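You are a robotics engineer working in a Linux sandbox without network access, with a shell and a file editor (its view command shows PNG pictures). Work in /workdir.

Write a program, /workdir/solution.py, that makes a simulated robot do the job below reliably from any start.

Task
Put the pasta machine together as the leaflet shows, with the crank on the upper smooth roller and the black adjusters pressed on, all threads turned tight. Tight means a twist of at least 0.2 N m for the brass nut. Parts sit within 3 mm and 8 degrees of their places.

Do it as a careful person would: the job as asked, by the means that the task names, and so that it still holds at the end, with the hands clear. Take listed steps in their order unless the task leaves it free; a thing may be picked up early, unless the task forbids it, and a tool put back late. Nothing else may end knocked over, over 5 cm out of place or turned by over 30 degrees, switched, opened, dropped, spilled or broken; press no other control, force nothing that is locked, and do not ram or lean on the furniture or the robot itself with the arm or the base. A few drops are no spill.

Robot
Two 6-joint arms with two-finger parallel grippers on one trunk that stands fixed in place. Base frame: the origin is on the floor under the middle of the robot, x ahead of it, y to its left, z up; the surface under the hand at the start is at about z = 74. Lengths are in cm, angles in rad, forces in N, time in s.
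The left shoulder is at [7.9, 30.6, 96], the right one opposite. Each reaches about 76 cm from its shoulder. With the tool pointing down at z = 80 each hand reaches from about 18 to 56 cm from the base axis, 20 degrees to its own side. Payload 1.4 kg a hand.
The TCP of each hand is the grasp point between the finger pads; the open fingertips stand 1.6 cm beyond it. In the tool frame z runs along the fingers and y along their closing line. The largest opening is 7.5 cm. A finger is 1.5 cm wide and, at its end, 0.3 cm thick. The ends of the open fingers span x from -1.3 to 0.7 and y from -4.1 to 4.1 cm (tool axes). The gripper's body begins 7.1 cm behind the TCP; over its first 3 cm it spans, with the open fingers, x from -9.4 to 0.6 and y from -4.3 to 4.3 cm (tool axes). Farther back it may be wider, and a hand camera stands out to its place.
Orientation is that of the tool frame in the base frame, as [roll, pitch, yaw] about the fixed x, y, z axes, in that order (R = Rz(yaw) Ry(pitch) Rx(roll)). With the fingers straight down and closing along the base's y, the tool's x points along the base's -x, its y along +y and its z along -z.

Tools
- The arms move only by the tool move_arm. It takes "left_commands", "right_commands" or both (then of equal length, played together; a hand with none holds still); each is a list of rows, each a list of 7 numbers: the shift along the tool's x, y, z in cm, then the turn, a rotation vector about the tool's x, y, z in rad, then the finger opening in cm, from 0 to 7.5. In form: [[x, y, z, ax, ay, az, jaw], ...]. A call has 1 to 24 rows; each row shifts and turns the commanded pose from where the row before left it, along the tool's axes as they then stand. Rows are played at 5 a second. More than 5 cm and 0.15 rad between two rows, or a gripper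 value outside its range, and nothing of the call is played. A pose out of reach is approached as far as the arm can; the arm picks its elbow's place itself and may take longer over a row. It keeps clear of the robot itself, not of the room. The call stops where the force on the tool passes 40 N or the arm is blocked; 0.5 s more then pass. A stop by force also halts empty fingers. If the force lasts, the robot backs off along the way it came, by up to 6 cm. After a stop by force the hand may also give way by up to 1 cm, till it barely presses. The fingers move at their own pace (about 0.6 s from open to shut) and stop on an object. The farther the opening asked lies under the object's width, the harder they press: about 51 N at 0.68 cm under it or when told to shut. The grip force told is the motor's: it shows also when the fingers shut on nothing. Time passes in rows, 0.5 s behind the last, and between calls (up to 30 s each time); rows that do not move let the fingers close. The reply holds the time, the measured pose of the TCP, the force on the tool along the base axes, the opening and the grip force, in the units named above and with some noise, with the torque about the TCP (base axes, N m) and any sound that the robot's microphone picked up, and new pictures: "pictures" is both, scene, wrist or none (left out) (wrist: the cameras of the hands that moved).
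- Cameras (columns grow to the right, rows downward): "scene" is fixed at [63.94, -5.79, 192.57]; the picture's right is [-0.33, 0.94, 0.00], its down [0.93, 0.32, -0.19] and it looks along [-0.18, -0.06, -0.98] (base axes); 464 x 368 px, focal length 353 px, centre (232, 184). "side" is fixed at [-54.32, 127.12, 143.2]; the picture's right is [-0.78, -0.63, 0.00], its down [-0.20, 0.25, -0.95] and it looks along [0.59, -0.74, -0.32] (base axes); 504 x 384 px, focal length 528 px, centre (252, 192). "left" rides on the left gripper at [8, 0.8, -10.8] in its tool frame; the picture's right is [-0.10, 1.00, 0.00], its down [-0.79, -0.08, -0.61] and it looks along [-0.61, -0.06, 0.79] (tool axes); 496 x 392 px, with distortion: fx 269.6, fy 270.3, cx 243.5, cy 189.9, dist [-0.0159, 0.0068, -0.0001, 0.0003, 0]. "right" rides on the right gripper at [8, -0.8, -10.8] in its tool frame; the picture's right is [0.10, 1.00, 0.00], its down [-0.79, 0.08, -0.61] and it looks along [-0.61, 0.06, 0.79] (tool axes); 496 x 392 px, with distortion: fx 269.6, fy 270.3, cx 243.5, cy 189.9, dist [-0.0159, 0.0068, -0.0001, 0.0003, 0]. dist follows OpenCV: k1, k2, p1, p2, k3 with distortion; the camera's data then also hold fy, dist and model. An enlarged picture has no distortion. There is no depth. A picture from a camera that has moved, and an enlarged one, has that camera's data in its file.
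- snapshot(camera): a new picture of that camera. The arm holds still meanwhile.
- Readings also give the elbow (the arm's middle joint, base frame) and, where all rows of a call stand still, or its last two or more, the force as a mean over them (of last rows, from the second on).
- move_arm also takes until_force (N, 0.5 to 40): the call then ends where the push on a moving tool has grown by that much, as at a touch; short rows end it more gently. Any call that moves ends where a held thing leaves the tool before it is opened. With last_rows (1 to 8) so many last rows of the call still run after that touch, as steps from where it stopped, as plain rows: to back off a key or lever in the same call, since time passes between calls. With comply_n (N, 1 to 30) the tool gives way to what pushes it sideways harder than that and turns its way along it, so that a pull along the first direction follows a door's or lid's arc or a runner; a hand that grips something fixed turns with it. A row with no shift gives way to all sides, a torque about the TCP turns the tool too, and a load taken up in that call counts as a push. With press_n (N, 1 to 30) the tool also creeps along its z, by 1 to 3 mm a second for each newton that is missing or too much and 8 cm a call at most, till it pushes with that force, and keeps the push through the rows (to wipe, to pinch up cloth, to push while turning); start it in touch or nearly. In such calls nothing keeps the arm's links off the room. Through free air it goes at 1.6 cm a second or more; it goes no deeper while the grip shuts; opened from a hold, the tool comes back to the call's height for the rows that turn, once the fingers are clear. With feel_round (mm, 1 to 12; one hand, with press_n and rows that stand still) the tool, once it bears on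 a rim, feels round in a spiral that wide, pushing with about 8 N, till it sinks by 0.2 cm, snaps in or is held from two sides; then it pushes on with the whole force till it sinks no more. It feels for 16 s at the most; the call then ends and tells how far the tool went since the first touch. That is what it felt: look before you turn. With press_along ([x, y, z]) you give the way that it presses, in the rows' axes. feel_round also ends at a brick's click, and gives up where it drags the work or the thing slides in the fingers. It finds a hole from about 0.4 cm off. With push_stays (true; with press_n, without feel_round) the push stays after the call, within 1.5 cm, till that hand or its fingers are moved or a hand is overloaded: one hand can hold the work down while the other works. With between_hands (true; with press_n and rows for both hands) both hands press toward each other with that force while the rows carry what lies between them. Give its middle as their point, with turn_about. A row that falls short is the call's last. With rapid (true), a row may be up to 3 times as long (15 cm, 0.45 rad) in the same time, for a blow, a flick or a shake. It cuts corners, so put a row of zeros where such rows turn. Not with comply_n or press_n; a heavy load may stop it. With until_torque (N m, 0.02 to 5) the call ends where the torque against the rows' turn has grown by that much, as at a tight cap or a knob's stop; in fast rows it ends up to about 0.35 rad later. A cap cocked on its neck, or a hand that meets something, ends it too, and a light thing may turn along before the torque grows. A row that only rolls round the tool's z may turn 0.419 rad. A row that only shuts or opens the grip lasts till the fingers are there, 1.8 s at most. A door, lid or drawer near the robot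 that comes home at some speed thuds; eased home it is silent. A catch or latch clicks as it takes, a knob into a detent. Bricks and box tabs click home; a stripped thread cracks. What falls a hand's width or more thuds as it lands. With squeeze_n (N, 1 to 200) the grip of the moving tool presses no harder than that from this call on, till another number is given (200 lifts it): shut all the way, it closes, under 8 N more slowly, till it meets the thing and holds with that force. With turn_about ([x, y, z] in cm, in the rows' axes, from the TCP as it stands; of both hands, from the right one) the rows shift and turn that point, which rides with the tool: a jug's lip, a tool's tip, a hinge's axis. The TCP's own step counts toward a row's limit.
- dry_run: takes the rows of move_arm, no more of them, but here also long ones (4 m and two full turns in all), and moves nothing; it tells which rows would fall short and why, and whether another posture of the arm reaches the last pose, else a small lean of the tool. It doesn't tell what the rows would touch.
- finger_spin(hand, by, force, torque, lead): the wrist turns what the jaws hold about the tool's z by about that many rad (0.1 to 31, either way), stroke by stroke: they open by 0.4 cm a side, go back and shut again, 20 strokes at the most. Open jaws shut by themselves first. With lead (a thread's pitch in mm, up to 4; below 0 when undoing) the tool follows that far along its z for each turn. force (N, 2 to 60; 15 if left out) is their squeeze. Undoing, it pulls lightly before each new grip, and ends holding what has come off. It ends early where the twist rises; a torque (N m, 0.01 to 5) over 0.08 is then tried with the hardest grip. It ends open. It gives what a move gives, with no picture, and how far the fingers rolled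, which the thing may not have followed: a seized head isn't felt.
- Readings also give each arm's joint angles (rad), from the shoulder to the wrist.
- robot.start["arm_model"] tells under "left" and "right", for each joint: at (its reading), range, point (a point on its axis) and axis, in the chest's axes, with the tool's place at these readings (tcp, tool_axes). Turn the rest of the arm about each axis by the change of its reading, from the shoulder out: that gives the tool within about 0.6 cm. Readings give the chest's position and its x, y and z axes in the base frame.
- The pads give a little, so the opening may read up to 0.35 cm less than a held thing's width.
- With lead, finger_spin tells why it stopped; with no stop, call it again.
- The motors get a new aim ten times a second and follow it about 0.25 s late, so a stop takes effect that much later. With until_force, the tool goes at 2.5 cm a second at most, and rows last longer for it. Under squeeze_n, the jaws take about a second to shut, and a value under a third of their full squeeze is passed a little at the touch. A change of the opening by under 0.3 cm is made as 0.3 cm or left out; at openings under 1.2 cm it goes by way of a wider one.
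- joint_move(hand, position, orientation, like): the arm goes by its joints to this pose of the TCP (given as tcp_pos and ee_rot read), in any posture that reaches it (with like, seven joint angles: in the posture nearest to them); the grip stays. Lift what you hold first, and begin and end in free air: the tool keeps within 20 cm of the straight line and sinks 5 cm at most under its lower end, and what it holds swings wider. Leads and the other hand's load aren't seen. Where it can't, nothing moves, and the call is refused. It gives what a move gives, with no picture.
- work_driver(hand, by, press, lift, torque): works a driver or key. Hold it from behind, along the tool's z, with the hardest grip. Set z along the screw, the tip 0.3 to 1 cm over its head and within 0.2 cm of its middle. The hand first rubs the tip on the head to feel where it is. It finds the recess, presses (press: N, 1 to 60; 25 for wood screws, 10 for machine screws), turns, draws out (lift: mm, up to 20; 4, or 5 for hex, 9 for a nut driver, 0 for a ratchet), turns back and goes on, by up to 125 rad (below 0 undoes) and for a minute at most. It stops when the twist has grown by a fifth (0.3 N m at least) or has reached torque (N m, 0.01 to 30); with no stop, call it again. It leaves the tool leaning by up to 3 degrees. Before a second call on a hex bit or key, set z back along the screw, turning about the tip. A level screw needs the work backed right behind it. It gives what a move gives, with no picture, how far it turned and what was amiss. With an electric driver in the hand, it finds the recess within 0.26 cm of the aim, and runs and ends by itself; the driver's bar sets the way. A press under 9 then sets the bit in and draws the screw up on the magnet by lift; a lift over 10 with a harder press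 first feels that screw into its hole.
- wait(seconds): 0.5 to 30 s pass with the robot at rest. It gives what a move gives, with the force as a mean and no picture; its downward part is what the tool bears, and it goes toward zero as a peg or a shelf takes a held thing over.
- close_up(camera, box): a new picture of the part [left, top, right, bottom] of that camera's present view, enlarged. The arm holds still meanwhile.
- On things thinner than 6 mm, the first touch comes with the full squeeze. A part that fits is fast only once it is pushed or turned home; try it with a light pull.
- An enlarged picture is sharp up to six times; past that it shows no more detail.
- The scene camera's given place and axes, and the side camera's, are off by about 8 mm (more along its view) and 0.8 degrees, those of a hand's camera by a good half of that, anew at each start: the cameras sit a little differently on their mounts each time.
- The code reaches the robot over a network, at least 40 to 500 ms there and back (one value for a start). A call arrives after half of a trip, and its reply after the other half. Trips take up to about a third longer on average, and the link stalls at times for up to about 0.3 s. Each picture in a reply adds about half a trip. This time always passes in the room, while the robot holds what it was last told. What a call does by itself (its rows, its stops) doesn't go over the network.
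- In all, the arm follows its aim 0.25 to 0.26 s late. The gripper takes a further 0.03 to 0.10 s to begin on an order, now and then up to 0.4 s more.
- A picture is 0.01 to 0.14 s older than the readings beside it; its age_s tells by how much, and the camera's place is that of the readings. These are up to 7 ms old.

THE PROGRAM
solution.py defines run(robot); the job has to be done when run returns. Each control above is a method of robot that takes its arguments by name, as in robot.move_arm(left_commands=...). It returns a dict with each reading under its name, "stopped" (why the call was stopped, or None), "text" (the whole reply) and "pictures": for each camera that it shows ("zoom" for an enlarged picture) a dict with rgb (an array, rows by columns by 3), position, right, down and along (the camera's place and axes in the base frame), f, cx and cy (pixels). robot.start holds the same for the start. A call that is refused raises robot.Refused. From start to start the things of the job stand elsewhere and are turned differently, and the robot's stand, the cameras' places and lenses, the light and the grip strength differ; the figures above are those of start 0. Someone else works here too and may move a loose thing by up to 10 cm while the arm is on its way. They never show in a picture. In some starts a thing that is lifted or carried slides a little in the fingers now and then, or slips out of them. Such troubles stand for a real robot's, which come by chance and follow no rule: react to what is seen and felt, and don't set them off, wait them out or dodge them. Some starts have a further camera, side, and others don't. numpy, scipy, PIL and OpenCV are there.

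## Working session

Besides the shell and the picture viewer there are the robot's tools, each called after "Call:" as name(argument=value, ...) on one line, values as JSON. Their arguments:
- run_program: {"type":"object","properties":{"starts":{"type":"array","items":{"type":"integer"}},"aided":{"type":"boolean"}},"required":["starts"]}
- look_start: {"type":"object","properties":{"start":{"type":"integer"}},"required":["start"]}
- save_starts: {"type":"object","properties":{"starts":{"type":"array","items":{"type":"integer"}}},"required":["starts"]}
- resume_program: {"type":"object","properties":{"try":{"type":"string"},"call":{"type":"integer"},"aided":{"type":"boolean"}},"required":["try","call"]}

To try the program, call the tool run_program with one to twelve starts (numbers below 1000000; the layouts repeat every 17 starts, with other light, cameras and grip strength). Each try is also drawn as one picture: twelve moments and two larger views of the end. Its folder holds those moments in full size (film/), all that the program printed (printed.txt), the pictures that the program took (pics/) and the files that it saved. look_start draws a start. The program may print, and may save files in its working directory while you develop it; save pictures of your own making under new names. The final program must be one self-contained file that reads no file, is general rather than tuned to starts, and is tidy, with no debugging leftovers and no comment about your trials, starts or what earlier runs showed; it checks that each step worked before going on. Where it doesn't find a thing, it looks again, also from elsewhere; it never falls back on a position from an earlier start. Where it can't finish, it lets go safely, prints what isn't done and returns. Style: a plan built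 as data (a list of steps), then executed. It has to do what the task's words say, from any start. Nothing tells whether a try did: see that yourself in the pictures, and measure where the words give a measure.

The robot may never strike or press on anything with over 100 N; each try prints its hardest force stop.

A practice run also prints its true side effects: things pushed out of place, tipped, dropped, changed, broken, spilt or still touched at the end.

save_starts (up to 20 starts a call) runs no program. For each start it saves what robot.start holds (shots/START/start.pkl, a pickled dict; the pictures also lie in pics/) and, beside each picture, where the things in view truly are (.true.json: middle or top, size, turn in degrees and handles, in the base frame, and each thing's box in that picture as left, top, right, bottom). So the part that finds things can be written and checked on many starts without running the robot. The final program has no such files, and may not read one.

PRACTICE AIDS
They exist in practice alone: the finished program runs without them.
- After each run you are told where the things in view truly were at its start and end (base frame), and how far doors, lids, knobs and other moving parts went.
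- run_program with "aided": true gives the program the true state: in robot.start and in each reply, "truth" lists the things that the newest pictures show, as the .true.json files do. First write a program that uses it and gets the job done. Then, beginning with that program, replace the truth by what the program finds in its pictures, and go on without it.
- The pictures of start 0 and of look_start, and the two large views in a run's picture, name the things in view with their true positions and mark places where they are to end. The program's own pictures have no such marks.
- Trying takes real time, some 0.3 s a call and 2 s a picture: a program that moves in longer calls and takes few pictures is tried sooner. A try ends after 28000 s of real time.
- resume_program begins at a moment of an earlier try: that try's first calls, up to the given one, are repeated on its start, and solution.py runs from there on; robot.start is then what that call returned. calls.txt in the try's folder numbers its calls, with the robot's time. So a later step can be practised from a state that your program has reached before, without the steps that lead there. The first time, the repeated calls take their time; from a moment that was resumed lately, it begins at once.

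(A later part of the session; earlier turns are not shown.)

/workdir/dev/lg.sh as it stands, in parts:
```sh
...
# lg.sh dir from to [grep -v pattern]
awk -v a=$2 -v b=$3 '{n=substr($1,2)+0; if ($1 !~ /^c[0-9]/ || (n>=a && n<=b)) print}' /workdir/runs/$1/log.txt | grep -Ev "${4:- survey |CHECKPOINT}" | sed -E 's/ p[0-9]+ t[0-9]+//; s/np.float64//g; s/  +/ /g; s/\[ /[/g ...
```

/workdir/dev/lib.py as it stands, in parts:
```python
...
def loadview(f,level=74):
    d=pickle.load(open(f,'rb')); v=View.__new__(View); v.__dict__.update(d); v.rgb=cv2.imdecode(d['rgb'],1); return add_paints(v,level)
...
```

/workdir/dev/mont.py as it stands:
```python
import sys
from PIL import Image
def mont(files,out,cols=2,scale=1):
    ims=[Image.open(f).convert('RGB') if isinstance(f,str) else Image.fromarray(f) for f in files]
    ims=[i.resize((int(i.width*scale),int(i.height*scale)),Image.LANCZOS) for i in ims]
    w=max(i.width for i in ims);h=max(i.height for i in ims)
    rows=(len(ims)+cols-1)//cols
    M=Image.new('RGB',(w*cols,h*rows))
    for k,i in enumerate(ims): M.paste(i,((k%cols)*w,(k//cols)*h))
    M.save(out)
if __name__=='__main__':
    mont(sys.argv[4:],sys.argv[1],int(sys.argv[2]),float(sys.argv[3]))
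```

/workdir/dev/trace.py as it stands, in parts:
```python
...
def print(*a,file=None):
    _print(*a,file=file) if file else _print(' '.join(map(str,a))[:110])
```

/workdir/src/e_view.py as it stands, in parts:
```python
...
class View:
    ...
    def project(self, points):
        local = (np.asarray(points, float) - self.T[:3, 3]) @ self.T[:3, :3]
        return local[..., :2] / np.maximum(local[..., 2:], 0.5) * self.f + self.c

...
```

```bash
cd /workdir/runs; sed -n 138,147p 043_start62/log.txt | cut -c1-180 | sed 's/np.float64//g'; python3 ../dev/mont.py /tmp/m.png 4 0.9 043_start59/ov/0094_held.jpg 043_start59/ov/0102_side_frame.jpg 043_start62/ov/0214_side_frame.jpg 043_start62/ov/0272_side_frame.jpg; sed -n 1,30p ../src/d_parts.py; grep -n "def frame_rack" -A8 ../src/d_parts.py
```

```text
c197 p95 t360 rivals [((0.77), (0.86), 0.0, 0)]
c197 p95 t360 thing side frame score 0.81 [-0.39 -0.1  -0.01] turn 0.8 [ 53.55 -28.76  79.88]
c197 p95 t360 pick right side frame off 0.38 0.8 room 2.95 margin 1.10
c203 p96 t369 held side frame support 0.82 seen 155 [-0.33 -0.04  0.35] [-0.03 -1.07 -0.83] width 1.38
c206 p97 t379 held side frame support 0.86 seen 153 [-0.03 -0.01  0.07] [0.11 0.47 0.12] width 1.38
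c208 p97 t383 put side frame [-0.15  0.12  0.16]
c214 p98 t396 rivals [((0.7), (0.58), 0.0, 0)]
c214 p98 t396 thing side frame score 0.85 [ 0.51 -0.12 -0.2 ] turn 0.6 [41.37 13.5  78.98]
c214 p98 t396 pick left side frame off 0.57 0.6 room 0.88 margin 1.12
c223 p98 t412 TROUBLE the fingers missed the side frame 
# ---------------------------------------------------------------- the parts of the kit

def base_shape(plate=1.2, ease=0.08, rod=8.3, rod_r=0.39, rod_top=13.2, gauge=1.03, ridge=1.82, half=0.24, length=6.0,
               outer=-13.2, end_y=6.16, end_a=-13.46, end_b=-9.76, label_x=4.5, label_a=-7.14, label_b=-5.34):
    """Origin on the table midway between the rods; x toward the crank, y toward the smooth rollers."""
    s = Shape(0.3).box((-14 + ease, 10.4 - ease), (-7.5 + ease, 7.5 - ease), (ease, plate - ease), sides=False, soft=True)
    s.prism(2, [(-label_x, label_a), (label_x, label_a), (label_x, label_b), (-label_x, label_b)], plate, plate, (False, True), False)
    rails = [((outer - half, outer + half), (-length, length))]
    for side in (-1, 1):
        s.rod(2, (side * rod, 0), plate, rod_top, rod_r, (False, False)).hole(2, (side * rod, 0), rod_top, rod_r - 0.08)
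        rails.append(((end_a, end_b), (side * end_y - half, side * end_y + half)))
        rails += [((side * rod + off - half, side * rod + off + half), (-length, length)) for off in (-gauge, gauge)]
    for x, y in rails:
        s.box(x, y, (plate, ridge), caps=(False, True), sides=False)
    return s.tint(STEEL, (-11.5, -6, -2, 2, 6), (-4, 0, 6.5), plate).finish()


def frame_shape(thick=0.7, wide=6.6, tall=9.6, slot=3.5, gapw=0.65, floor=3.7, pin=5.7, pin_r=0.3, pin_top=10.2, bore=0.44):
    """Origin at the middle of the lower edge; x across the plate."""
    outline = [(-wide, 0), (wide, 0), (wide, tall)]
    for y in (slot, -slot):
        outline += [(y + gapw, tall), (y + gapw, floor), (y - gapw, floor), (y - gapw, tall)]
    s = Shape(0.2).prism(0, outline + [(-wide, tall)], -thick, thick).hole(2, (0, 0), tall, bore)
    s.block((-thick, thick), (-wide, wide), (0, floor)).block((-thick, thick), (gapw - slot, slot - gapw), (0, tall))
    for side in (-1, 1):
        s.block((-thick, thick), (side * (slot + gapw), side * wide), (0, tall))
        s.rod(2, (0, side * pin), tall, pin_top, pin_r, (False, True))
    return s.tint(RED, 0, (-5, -1.8, 1.8, 5), (3, 6, 9)).finish()


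104:def frame_rack_shape(wide=6.5, long=6.25, floor=0.8, rib=1.6):
105-    s = Shape(0.3).box((-wide, wide), (-long, long), (0, floor), sides=False, soft=True)
106-    for x in (-4.55, -2.45, 2.45, 4.55):
107-        s.block((x - 0.25, x + 0.25), (-long, long), (floor, rib))
108-    return s.tint(WOOD, (-5.7, -1, 1, 5.7), (-5, 0, 5), floor).finish()
109-
110-
111-def bar_rack_shape(wide=5.0, inner=3.6, outer=4.8, tall=1.2, web=0.8, web_top=0.6):
112-    s = Shape(0.2).box((-web, web), (-inner, inner), (0, web_top), caps=(False, True), sides=False)
```

View /tmp/m.png

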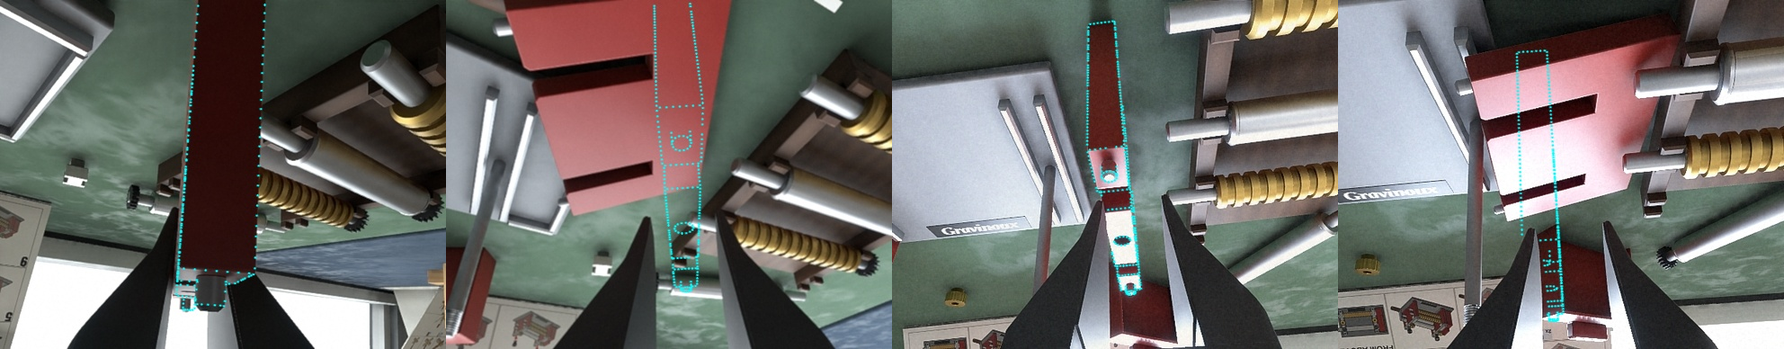

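```bash
cd /workdir/runs; grep -nE "TROUBLE|LOST|TEXT" 043_start60/log.txt | cut -c1-190 | head -7; n=$(grep -n "LOST slide" 043_start60/log.txt | cut -d: -f1); sed -n "$((n-16)),$((n+1))p" 043_start60/log.txt | cut -c1-170;  echo; grep -nE "TROUBLE|LOST|TEXT|berth|slide \[" 043_start61/log.txt | cut -c1-190 | head -16; ls 043_start60/view*
```

```text
131:c203 p61 t444 TEXT ['stopped in row 4 (right hand): the held thing left the tool; the commanded pose is now the measured one'] None
133:c204 p61 t446 LOST side frame [ 59.15 -19.25  90.17]
134:c204 p61 t446 TROUBLE the side frame slipped out of the fingers 
173:c285 p83 t607 TEXT ['the right forearm leant on something, up to 5 N'] None
174:c286 p83 t613 TEXT ['the right forearm leant on something, up to 9 N'] None
365:c483 p128 t1015 TEXT ['heard: thud, thud, thud', 'stopped in row 10 (left hand): the held thing left the tool; the commanded pose is now the measured one'] 'thud, thud, thud'
367:c484 p128 t1016 LOST slide block [36.96  7.41 90.86]
c467 p125 t982 sight left support 0.76 seen 493 strain 0.9 [ 0.21 -0.06  0.06] [ 0.06 -0.17  0.19]
c467 p125 t982 held slide block support 0.82 seen 126 [0. 0. 0.] [ 0.01 -0.39 -0.03] width 2.31
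c467 p125 t982 approach room [0.37 1.11] [0.93 0.85] [ 0.27 -0.12  3.45] [ 0.34  0.07 -0.52]
c468 p125 t985   move 2.8 [0. 0. 0.] 0.0 -> [ 0.08 -0.    3.1 ] [ 0.35 -0.04 -0.24] [0.3, 0.2, 0.1]
c469 p125 t988   move [2.4 0.7] [0. 0. 0.] 0.0 -> [-0.05  0.01  0.67] [0.03 0.21 0.04] [0.5, -0.3, 1.1]
c470 p125 t990   move [-0.3] [0. 0. 0.] 0.0 -> [-0.03 -0.02  0.05] [0.09 0.11 0.07] [-0.9, 1.4, 5.9]
c471 p125 t992   move -1.2 [-0.02 -0.01  0.  ] 0.0 -> [-0.07 -0.    0.04] [ 0.08  0.07 -0.1 ] [-3.5, 1.5, 12.4]
c475 p126 t996 measure slide block support 0.88 seen 129 [ 0.02 -0.    0.08] [0.08 0.23 0.08]
c475 p126 t996 CHECKPOINT 13 real 1224 cpu 100
c475 p126 t996 STEP fit the front slide block at the crank end
c477 p127 t1002 rivals [(np.float64(0.89), np.float64(1.0), 0.0, 0)]
c477 p127 t1002 thing slide block score 0.89 [0.06 0.12 0.04] turn 0.2 [32.81 16.48 75.22]
c477 p127 t1002 pick left slide block off 0.14 0.2 room 0.96 margin 0.50
c482 p128 t1011 held slide block support 0.88 seen 148 [0.05 0.06 0.05] [-0.06 -0.38  0.25] width 2.31
c483 p128 t1015 TEXT ['heard: thud, thud, thud', 'stopped in row 10 (left hand): the held thing left the tool; the commanded pose is now the measured one'] 'thud, thud, t
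c483 p128 t1015 stopped left stopped in row 10 (left hand): the held thing left the tool; the commanded pose is now the measured one
c484 p128 t1016 LOST slide block [36.96  7.41 90.86]
c484 p128 t1016 TROUBLE the slide block slipped out of the fingers 

60:c74 p47 t123 berth [43.    3.   74.02] -102.0
84:c131 p58 t241 slide [42.96  3.38 73.96] -102.68726187308454 [[3.2, 3.6, -1.3], [3.5, 3.2, -3.8]]
200:c277 p98 t512 TEXT ['heard: thud', 'stopped in row 7 (left hand): the held thing left the tool; the commanded pose is now the measured one'] 'thud'
202:c278 p98 t513 LOST ribbed roller [47.35 38.65 95.81]
203:c278 p98 t513 TROUBLE the ribbed roller slipped out of the fingers 
491:c550 p163 t1058 TROUBLE the top bar at the guard end does not go in 
617:c636 p178 t1232 TROUBLE the top bar at the guard end does not go in 
791:c860 p233 t1651 TEXT ['stopped in row 2 (left hand): the held thing left the tool; the commanded pose is now the measured one'] None
798:c879 p235 t1693 TROUBLE the fingers do not find the nut 
870:c989 p268 t1884 TROUBLE no hand can turn the brass nut at the crank end 
885:c1005 p280 t1896 TROUBLE no hand can turn the brass nut at the crank end 
907:c1031 p296 t1936 TROUBLE no hand can turn the brass nut at the crank end 
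929:c1056 p312 t1975 TROUBLE no hand can turn the brass nut at the crank end 
951:c1082 p328 t2019 TROUBLE no hand can turn the brass nut at the crank end 
972:c1109 p344 t2064 TROUBLE no hand can turn the brass nut at the crank end 
994:c1135 p360 t2105 TROUBLE no hand can turn the brass nut at the crank end 
043_start60/view_137.pkl
043_start60/view_14.pkl
043_start60/view_219.pkl
043_start60/view_499.pkl
043_start60/view_511.pkl
043_start60/view_523.pkl
043_start60/view_536.pkl
043_start60/view_548.pkl
043_start60/view_560.pkl
043_start60/view_585.pkl
043_start60/view_597.pkl
043_start60/view_609.pkl
043_start60/view_632.pkl
043_start60/view_644.pkl
043_start60/view_656.pkl
043_start60/view_680.pkl
043_start60/view_692.pkl
043_start60/view_704.pkl
043_start60/view_727.pkl
043_start60/view_739.pkl
043_start60/view_751.pkl
043_start60/view_776.pkl
043_start60/view_788.pkl
043_start60/view_800.pkl
```

```bash
cd /workdir/dev; python3 - <<'E'
from lib import *
v=loadview('../runs/043_start60/view_499.pkl'); print(v.rgb.shape)
x,y=v.project(np.array([42,8,78.])).astype(int); im=v.rgb[max(0,y-380):y+380,max(0,x-480):x+480,::-1]; cv2.imwrite('/tmp/m.png',im)
E
grep "survey slide" ../runs/043_start60/log.txt | sed -n '4,5p' | cut -c1-200; grep -E "berth|slide \[" ../runs/043_start60/log.txt | cut -c1-100; sed -n 165,176p ../runs/043_start60/log.txt | cut -c1-170
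```

```text
(1157, 1459, 3)
c499 p138 t1026 survey slide block []
c511 p148 t1037 survey slide block []
c46 p22 t108 berth [41.   -1.5  74.22] -84.0
c117 p36 t266 slide [40.89 -0.83 74.27] -86.10753659718735 [[2.2, 4.0, -2.4], [1.3, 4.9, -2.7]]
c262 p80 t558 held side frame support 0.94 seen 365 [-0.01  0.01 -0.01] [0.03 0.11 0.02] width 5.68
c264 p80 t563 put side frame [-0.28 -0.09 -0.25]
c270 p81 t576 rivals [(np.float64(0.55), np.float64(0.32), np.float64(0.04), 1), (np.float64(0.28), np.float64(0.08), np.float64(0.05), 1)]
c270 p81 t576 thing side frame score 0.71 [-0.21 -0.53 -0.35] turn 1.3 [ 58.52 -39.62  74.68]
c270 p81 t576 pick right side frame off 0.71 1.3 room -0.08 margin 0.52
c277 p82 t588 held side frame support 0.81 seen 361 [-0.17  0.04  0.2 ] [0.4  0.31 0.37] width 5.68
c280 p83 t598 held side frame support 0.86 seen 365 [ 0.02 -0.01 -0.02] [-0.15  0.14  0.06] width 5.68
c282 p83 t603 put side frame [-0.34 -0.03 -0.07]
c285 p83 t607 TEXT ['the right forearm leant on something, up to 5 N'] None
c286 p83 t613 TEXT ['the right forearm leant on something, up to 9 N'] None
c287 p84 t613 rivals [(np.float64(0.76), np.float64(0.96), np.float64(0.14), 0)]
c287 p84 t613 thing side frame score 0.68 [-0.54  0.29  0.01] turn 1.5 [ 56.69 -37.27  79.43]
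```

View /tmp/m.png

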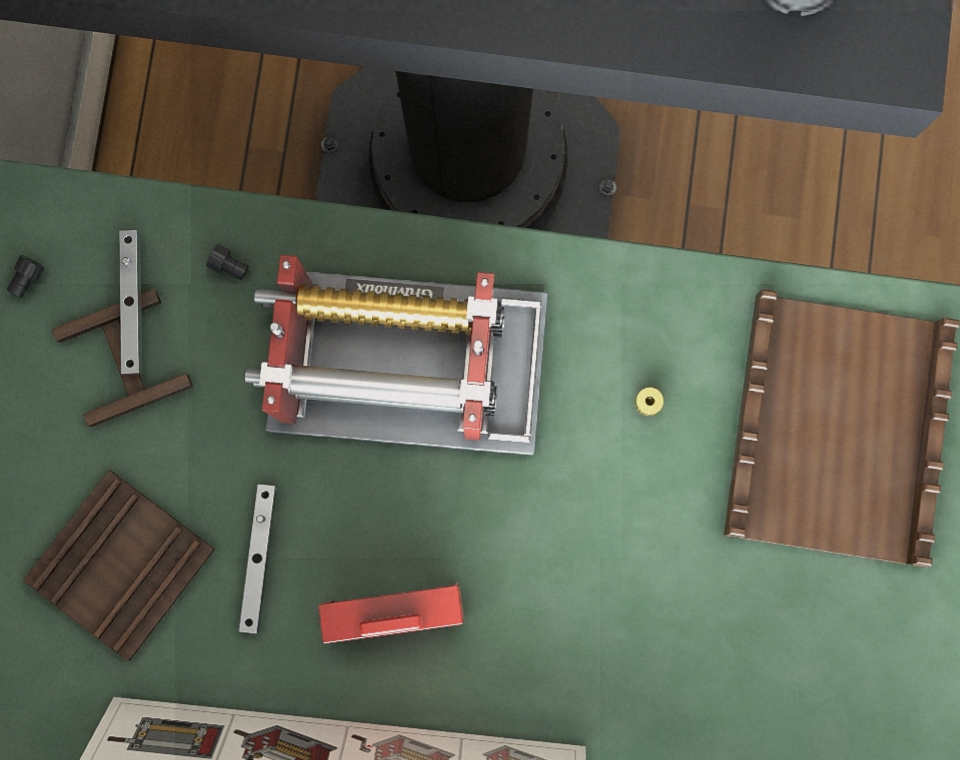

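View /workdir/runs/043_start60/film.png

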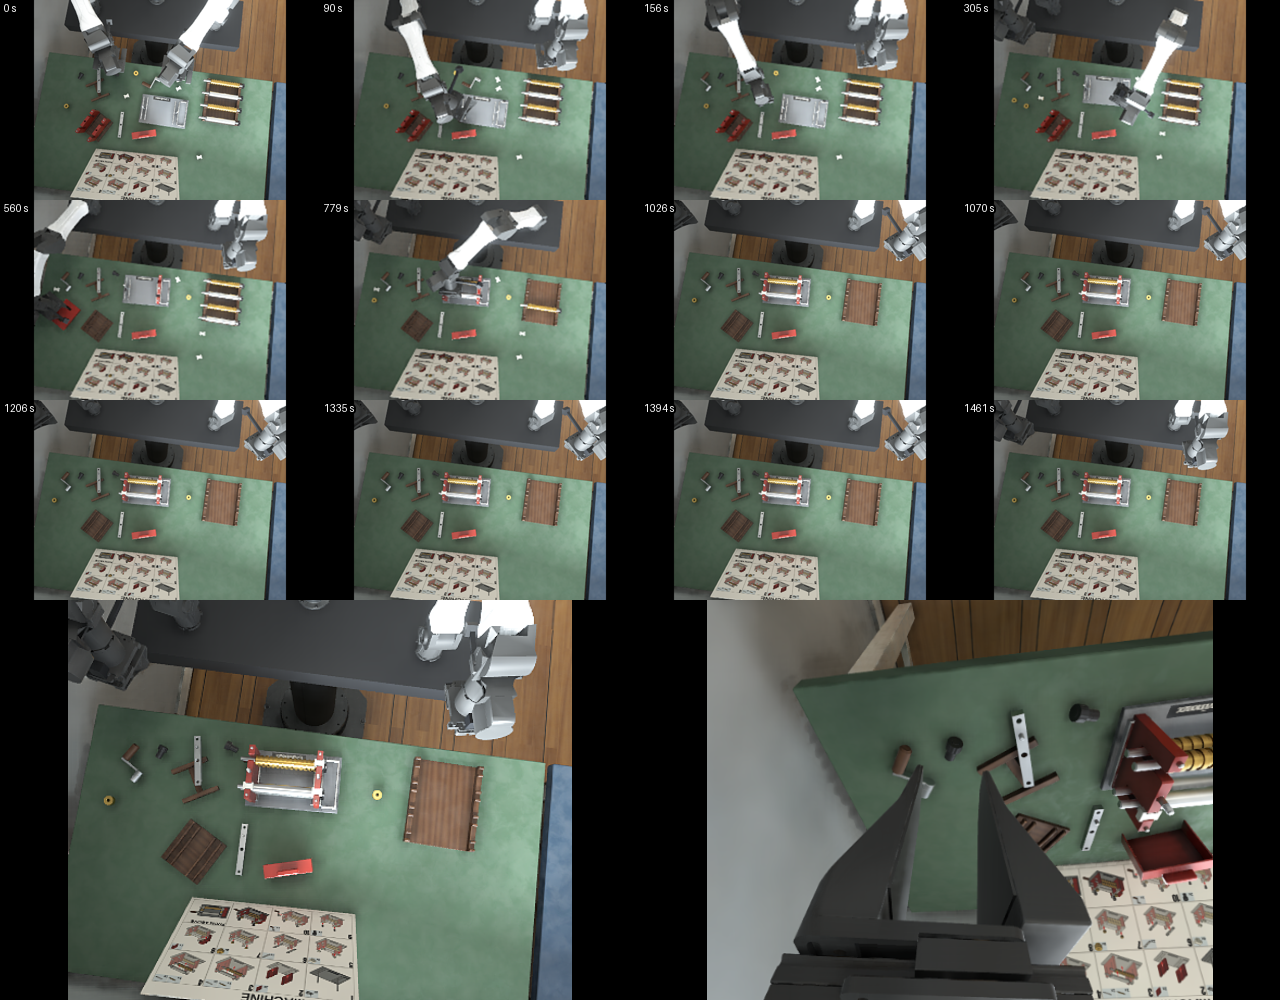

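```bash
cd /workdir/runs/043_start60; ls ov | grep jpg | sed -n '/^05/,/^06[0-2]/p' | tr '\n' ' '; python3 ../../dev/mont.py /tmp/m.png 4 0.9 $(ls ov/056[3-9]*_machine.jpg ov/057[0-3]*_machine.jpg ov/061[0-9]*_machine.jpg | head -8)
```

```text
0511_machine.jpg 0523_machine.jpg 0536_machine.jpg 0548_machine.jpg 0560_machine.jpg 0563_machine.jpg 0566_machine.jpg 0569_machine.jpg 0571_machine.jpg 0585_machine.jpg 0597_machine.jpg 0609_machine.jpg 
```

View /tmp/m.png

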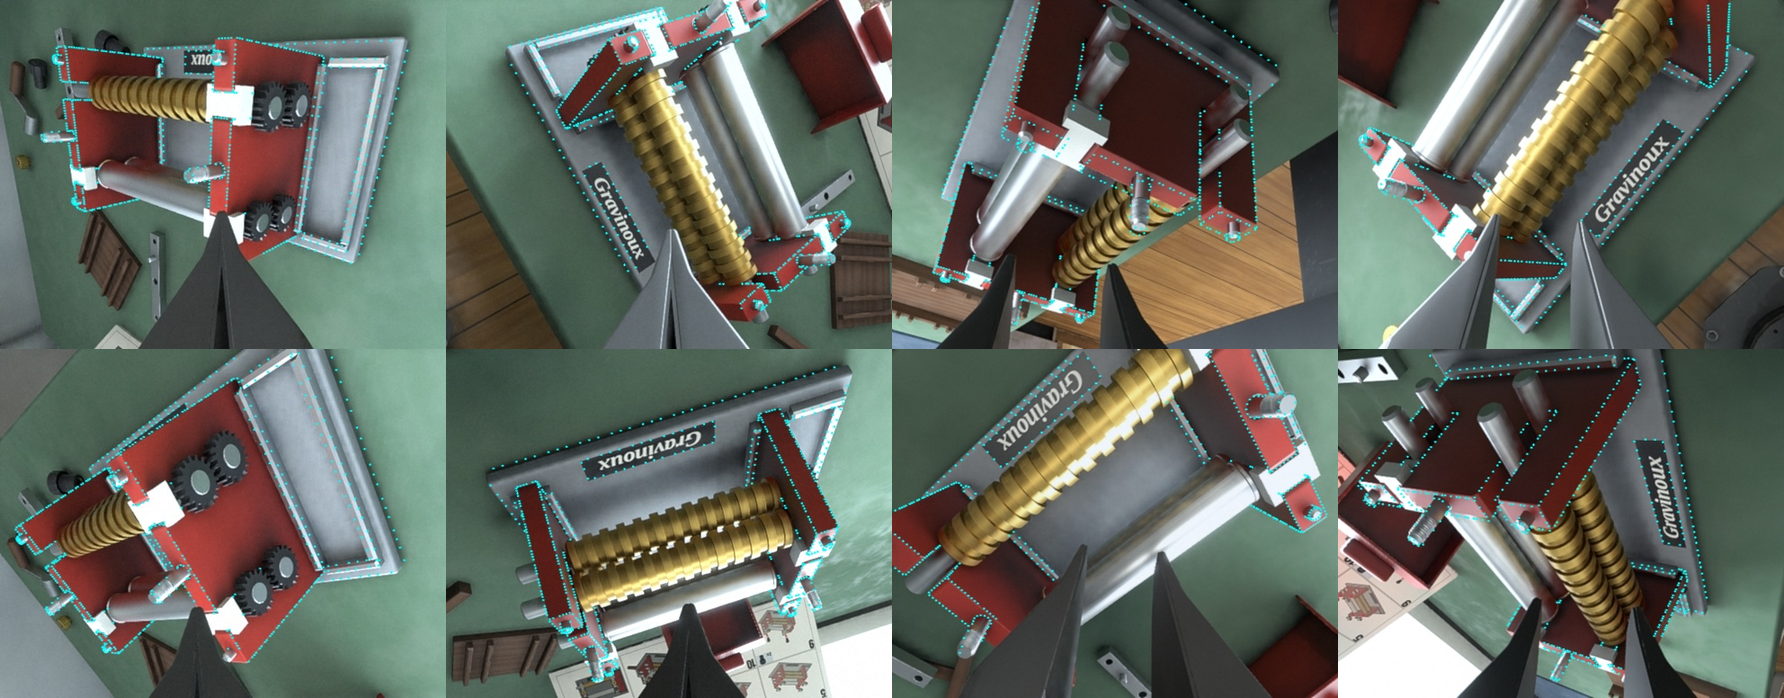

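```bash
cd /workdir/runs; n=$(grep -n "STEP fit the top bar at the guard" 043_start61/log.txt | head -1 | cut -d: -f1); sed -n "$n,$((n+44))p" 043_start61/log.txt | cut -d' ' -f1,4- | cut -c1-150 | sed 's/np.float64//g'; echo ...; sed -n 484,494p 043_start61/log.txt | cut -d' ' -f1,4- | cut -c1-150
```

```text
c452 STEP fit the top bar at the guard end
c455 rivals [((0.82), (0.92), 0.0, 0), ((0.68), (0.94), 0.0, 0)]
c455 thing top bar score 0.85 [ 0.41 -0.2  -0.83] turn 1.3 [67.37 -6.97 74.99]
c455 pick right top bar off 1.01 1.3 room -0.87 margin 0.39
c459 rivals [((0.9), (0.99), 0.0, 0), ((0.82), (1.0), 0.0, 0)]
c459 thing top bar score 0.90 [-0.04 -0.08  0.82] turn 4.0 [ 38.14 -22.16  76.7 ]
c459 pick left top bar off 0.86 4.0 room 1.06 margin 0.20
c467 held top bar support 0.83 seen 113 [-0.05 -0.06  0.02] [-0.56 -0.16  0.14] width 1.54
c469 sight left support 0.75 seen 197 strain 3.2 [ 0.05 -0.08  0.04] [-0.12 -0.09 -0.08]
c469 sight left support 0.80 seen 198 strain 0.7 [-0.02 -0.08  0.07] [-0.1  -0.26 -0.09]
c469 held top bar support 0.92 seen 99 [-0.01 -0.   -0.01] [ 0.   -0.17  0.08] width 1.54
c469 approach room [0.02 0.33] [0.76 0.8 ] [-0.16  0.09  3.32] [ 0.13 -0.21  0.01]
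c470   move [2.7 1. ] [0. 0. 0.] 0.0 -> [0.17 1.18 2.59] [ 2.91 -0.79  0.5 ] [-1.0, 0.8, 4.7]
c471 sight left support 0.75 seen 146 strain 0.4 [0.01 0.01 0.01] [ 0.01 -0.03  0.02]
c471 sight left support 0.78 seen 147 strain 0.1 [-0.03  0.03  0.03] [-0.04 -0.1   0.01]
c471 held top bar support 0.81 seen 93 [ 0.01 -0.04 -0.09] [ 0.04 -0.22  0.07] width 1.54
c471   in touch [0.22 1.59 2.59] [ 3.15 -0.74  0.45]
c472   move 3.4 [0.22 1.59 0.  ] 0.0 -> [0.31 1.49 3.19] [-0.09 -0.06  0.1 ] [0.0, 1.0, -2.9]
c473   move 3.6927374485273976 [-0.14 -1.    0.  ] -0.0 -> [-0.25 -0.71  3.85] [ 0.23 -0.38  0.25] [1.3, -1.1, -1.5]
c474   move 3.0999999999999996 [0. 0. 0.] 0.0 -> [ 0.14 -0.33  2.78] [-0.5   0.05 -0.19] [-1.8, 1.7, -0.5]
c475   move [2.7 1. ] [-0.14 -1.    0.  ] -0.0 -> [ 0.15 -0.    2.53] [ 3.32 -0.57  0.28] [-2.5, 1.9, 3.7]
c476 sight left support 0.73 seen 170 strain 0.0 [-0.01 -0.   -0.  ] [-0.    0.01 -0.01]
c476 sight left support 0.78 seen 173 strain 0.2 [-0.14  0.03  0.02] [-0.08 -0.03 -0.02]
c476 held top bar support 0.68 seen 100 [-0.02  0.02 -0.03] [ 0.15 -0.18  0.16] width 1.54
c476   in touch [0.14 0.27 2.53] [ 3.5  -0.54  0.05]
c477   move 3.4 [-0.23 -1.    0.  ] 0.0 -> [-0.23 -1.15  3.25] [-0.01 -0.01 -0.13] [-0.1, -0.6, -2.0]
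c478   move [2.7 1. ] [-0.23 -1.    0.  ] 0.0 -> [0.06 0.1  2.5 ] [ 3.43 -0.8   0.46] [-1.8, 0.8, 4.7]
c479 sight left support 0.72 seen 179 strain 0.1 [-0.    0.    0.01] [-0.01 -0.01  0.01]
c479 sight left support 0.76 seen 177 strain 0.3 [-0.11  0.05  0.03] [-0.09 -0.08 -0.07]
c479 held top bar support 0.64 seen 100 [-0.02  0.01 -0.02] [ 0.05 -0.15  0.08] width 1.54
c479   in touch [0.05 0.33 2.5 ] [ 3.59 -0.77  0.38]
c480   move 3.4 [-0.22 -0.9   0.  ] 0.0 -> [-0.33 -0.83  3.63] [ 0.5  -0.13  0.13] [-0.3, -0.1, -3.0]
c481   move [2.7 1. ] [-0.22 -0.9   0.  ] 0.0 -> [0.17 0.1  2.48] [ 3.12 -1.13  0.04] [-0.6, 1.4, 4.7]
c482 sight left support 0.72 seen 182 strain 0.5 [0.   0.01 0.01] [ 0.   -0.03  0.02]
c482 sight left support 0.74 seen 186 strain 0.3 [-0.09  0.04  0.04] [-0.08 -0.12  0.03]
c482 held top bar support 0.65 seen 106 [-0.02  0.03 -0.02] [ 0.19 -0.21  0.22] width 1.51
c482   in touch [0.14 0.31 2.49] [ 3.34 -1.08 -0.24]
c483   move 3.4 [-0.43 -1.03  0.  ] -0.0 -> [-0.48 -0.96  3.31] [-0.15  0.34 -0.11] [0.2, -0.2, -2.1]
c484   move [2.7 1. ] [-0.43 -1.03  0.  ] -0.0 -> [-0.05  0.05  2.49] [ 3.2  -1.11  0.03] [-1.3, 1.5, 4.3]
c485   move 3.4 [-0.26 -1.11  0.  ] 0.0 -> [-0.23 -1.08  3.46] [ 0.08 -0.11  0.11] [0.4, 0.6, -2.2]
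c486   move [2.7 1. ] [-0.26 -1.11  0.  ] 0.0 -> [0.24 0.11 2.5 ] [ 3.16 -1.07 -0.05] [-1.3, 1.1, 5.0]
c487   move 3.4 [-0.49 -0.77  0.  ] -0.0 -> [-0.27 -0.76  3.42] [ 0.22 -0.13 -0.05] [0.3, 0.2, -1.8]
c488   move [2.7 1. ] [-0.49 -0.77  0.  ] -0.0 -> [-0.18  0.29  2.49] [ 3.23 -1.02  0.16] [-2.2, -0.4, 4.1]
c489 sight left support 0.75 seen 200 strain 0.1 [-0.   -0.    0.01] [-0.02 -0.01 -0.01]
c489 sight left support 0.77 seen 204 strain 0.3 [-0.12  0.04  0.04] [-0.11 -0.08 -0.07]
...
c546 sight left support 0.74 seen 221 strain 0.2 [-0.   -0.01  0.  ] [-0.01 -0.01 -0.02]
c546 sight left support 0.77 seen 220 strain 0.3 [-0.12  0.04  0.02] [-0.06 -0.08 -0.14]
c546 held top bar support 0.64 seen 124 [ 0.01  0.   -0.  ] [-0.05 -0.17  0.02] width 1.51
c546   in touch [-0.4   0.13  2.37] [ 3.48 -0.94  0.18]
c547   move 3.4 [-0.02 -1.35  0.  ] 0.0 -> [-0.08 -1.34  3.37] [-0.04 -0.01 -0.05] [0.1, 0.2, -1.8]
c548   move [2.7 1. ] [-0.02 -1.35  0.  ] 0.0 -> [ 0.16 -0.52  2.35] [ 3.35 -1.17  0.3 ] [-0.3, 0.7, 3.9]
c550   move 4.8 [ 0.22 -0.48  0.  ] 0.0 -> [ 0.21 -0.58  4.88] [ 0.24 -0.18 -0.1 ] [0.4, -0.4, -2.8]
c550 TROUBLE the top bar at the guard end does not go in 
c551 STEP fit the top bar at the guard end
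c552 held top bar support 0.63 seen 144 [ 0.   -0.01 -0.  ] [-0.    0.04 -0.07] width 1.51
c554 sight left support 0.72 seen 219 strain 0.1 [-0. -0.  0.] [-0.01 -0.01 -0.01]
```

```bash
cd /workdir/runs; sed -n 745,800p 043_start61/log.txt | cut -d' ' -f1,4- | cut -c1-140 | sed 's/np.float64//g'
```

```text
c762 held brass nut support 0.71 seen 101 [-0.   -0.01  0.  ] [ 0.09 -0.1  -0.03] width 2.4
c764 put brass nut [0.23 0.68 0.63]
c771 rivals [((0.85), (1.0), 0.0, 0)]
c771 thing brass nut score 0.85 [-0.27 -0.44 -0.22] turn 0.7 [37.95 25.71 74.7 ]
c771 pick left brass nut off 0.55 0.7 room 0.34 margin 0.99
c779 held brass nut support 0.91 seen 187 [ 0.13 -0.08 -0.08] [ 0.24  2.67 -0.48] width 2.18
c781 sight left support 0.87 seen 575 strain 4.2 [-0.26  0.    0.04] [-0.04 -0.01  0.52]
c781 held brass nut support 0.93 seen 147 [ 0.01 -0.01  0.01] [-0.04  0.45 -0.07] width 2.18
c781 approach room [0.74 0.85] [0.34 0.34] [ 0.03 -0.59  2.03] [ 0.88 -0.44  0.87]
c782   move 2.15 [-0.06 -0.65  0.  ] 0.0 -> [-0.18 -0.67  1.99] [ 0.73 -0.33  0.03] [-1.1, 0.5, -0.9]
c783   move [1.55 0.25] [-0.06 -0.65  0.  ] 0.0 -> [-0.05 -0.94  1.35] [ 0.56 -0.28 -0.17] [0.3, 0.9, 13.5]
c784 sight left support 0.87 seen 568 strain 0.7 [ 0.   -0.03  0.03] [-0.01 -0.06  0.02]
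c784 held brass nut support 0.91 seen 139 [ 0.    0.02 -0.  ] [-0.01  0.3   0.  ] width 2.18
c784   in touch [-0.1  -0.93  1.26] [ 0.59 -0.58 -0.14]
c785   move 2.25 [-0.1  -0.93  0.  ] 0.0 -> [-0.32 -1.21  1.37] [-0.08  0.1  -0.04] [-2.6, 0.7, -1.3]
c786   move 2.25 [-0.01  0.19 -0.  ] 0.0 -> [-0.14 -0.45  1.62] [-0.62 -0.02  0.15] [-2.6, 1.1, -0.9]
c787   move [ 1.55 -0.15] [-0.01  0.19  0.  ] 0.0 -> [-0.    0.49  1.23] [ 2.03 -0.29 -0.4 ] [-0.2, 0.8, 15.9]
c788 sight left support 0.88 seen 554 strain 0.7 [ 0.   -0.    0.03] [ 0.   -0.04  0.04]
c788 held brass nut support 0.89 seen 138 [ 0.02  0.   -0.  ] [ 0.06  0.17 -0.  ] width 2.18
c788   in touch [0.01 0.49 1.25] [ 2.11 -0.46 -0.38]
c789   move 2.25 [-0.01 -0.13  0.  ] -0.0 -> [-0.24 -0.53  1.41] [-0.31  0.11 -0.26] [-1.6, 2.2, -0.7]
c790   move [-0.15] [-0.01 -0.13  0.  ] -0.0 -> [-0.19 -0.49  1.3 ] [ 0.58 -0.08 -0.19] [0.1, 3.5, 16.4]
c791 sight left support 0.89 seen 562 strain 0.7 [ 0.    0.02 -0.  ] [ 0.03 -0.    0.02]
c791 held brass nut support 0.90 seen 137 [ 0.01 -0.   -0.01] [-0.15  0.27  0.01] width 2.18
c791   in touch [-0.23 -0.49  1.26] [ 0.42 -0.33 -0.18]
c792   move 2.25 [0.14 0.19 0.  ] 0.0 -> [-0.06 -0.26  1.28] [-0.63 -0.11  0.04] [-3.1, 1.7, -0.9]
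c793   move [-0.15] [0.14 0.19 0.  ] 0.0 -> [-0.06 -0.    0.66] [ 0.46 -0.13  0.29] [1.7, 1.6, 16.0]
c794   move -0.5299999999999999 [-0.03 -0.    0.  ] 0.0 -> [-0.06  0.01  0.67] [ 1.22 -0.61  0.3 ] [2.1, 2.3, 16.3]
c798 measure brass nut support 0.91 seen 165 [-0.   -0.01  0.71] [ 0.17 -0.16 -0.  ]
c798 CHECKPOINT 17 real 2131 cpu 174
c798 STEP tighten the brass nut at the guard end
c800 sight left support 0.89 seen 533 strain 0.8 [-0.01 -0.02  0.01] [-0.03 -0.02 -0.04]
c801 measure brass nut support 0.91 seen 164 [-0.   -0.01  0.71] [ 0.22 -0.22 -0.  ]
c804 sight left support 0.87 seen 531 strain 0.7 [-0.    0.01  0.02] [ 0.02 -0.02  0.01]
c805 measure brass nut support 0.89 seen 174 [-0.   -0.02  0.71] [ 0.33 -0.21  0.  ]
c810   drive 3.30 h 0.65 0.08 -0.029 [2.2, -0.6, 0.3] 20.8 2.42 [-0.04 -0.02  0.74]
c818   drive 3.30 h 0.58 0.06 -0.029 [2.1, -2.3, 2.9] 19.9 2.38 [-0.28  0.01  0.69]
c826   drive 3.30 h 0.52 0.06 -0.025 [1.0, -1.2, 2.1] 15.9 2.38 [-0.12 -0.    0.74]
c830 sight left support 0.84 seen 547 strain 0.9 [-0.01  0.01  0.02] [0.01 0.   0.04]
c831 measure brass nut support 0.84 seen 176 [-0.   -0.02  0.52] [ 0.34 -0.15 -0.  ]
c836   drive 3.30 h 0.46 0.08 -0.026 [2.2, -1.4, 3.9] 16.2 2.38 [-0.08 -0.01  0.52]
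c844   drive 3.30 h 0.39 0.07 -0.031 [0.9, -1.4, 4.5] 15.8 2.38 [-0.12  0.82  0.41]
c852   drive 3.30 h 0.33 0.03 -0.036 [0.0, -1.4, 4.0] 18.1 2.38 [-0.11  0.84  0.48]
c856 sight left support 0.13 seen 453 strain 0.0 [0. 0. 0.] [-0. -0. -0.]
c856 sight left support 0.13 seen 456 strain 0.0 [-0.03  0.03 -0.01] [0.02 0.01 0.1 ]
c857 measure brass nut support 0.21 seen 133 [-0.    0.    0.44] [-0.05 -0.04  0.  ]
c860 TEXT ['stopped in row 2 (left hand): the held thing left the tool; the commanded pose is now the measured one'] None
c860 stopped left stopped in row 2 (left hand): the held thing left the tool; the commanded pose is now the measured one
c863   drive 3.30 h 0.26 0.06 -0.057 [-5.2, -2.2, 2.2] 20.3 2.42 [-0.76  2.45  0.66]
c871   drive 3.30 h 0.19 0.05 -0.023 [2.4, -3.6, 1.9] 0.0 2.11 [-0.9  -0.56  0.7 ]
c875 sight left support 0.12 seen 513 strain 0.0 [0. 0. 0.] [ 0.   -0.01  0.  ]
c875 sight left support 0.11 seen 505 strain 0.0 [0.03 0.05 0.01] [-0.01 -0.03 -0.09]
c876 measure brass nut support 0.21 seen 176 [ 0.   -0.    0.09] [0.01 0.04 0.  ]
c879 TROUBLE the fingers do not find the nut 
c899 sight None support 0.15 seen 887 strain 0.1 [-0.01  0.02  0.  ] [-0.    0.   -0.01]
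c899 sight None support 0.86 seen 966 strain 19.3 [-3.3  9.4 -0. ] [  0.    0.  -30.3]
```

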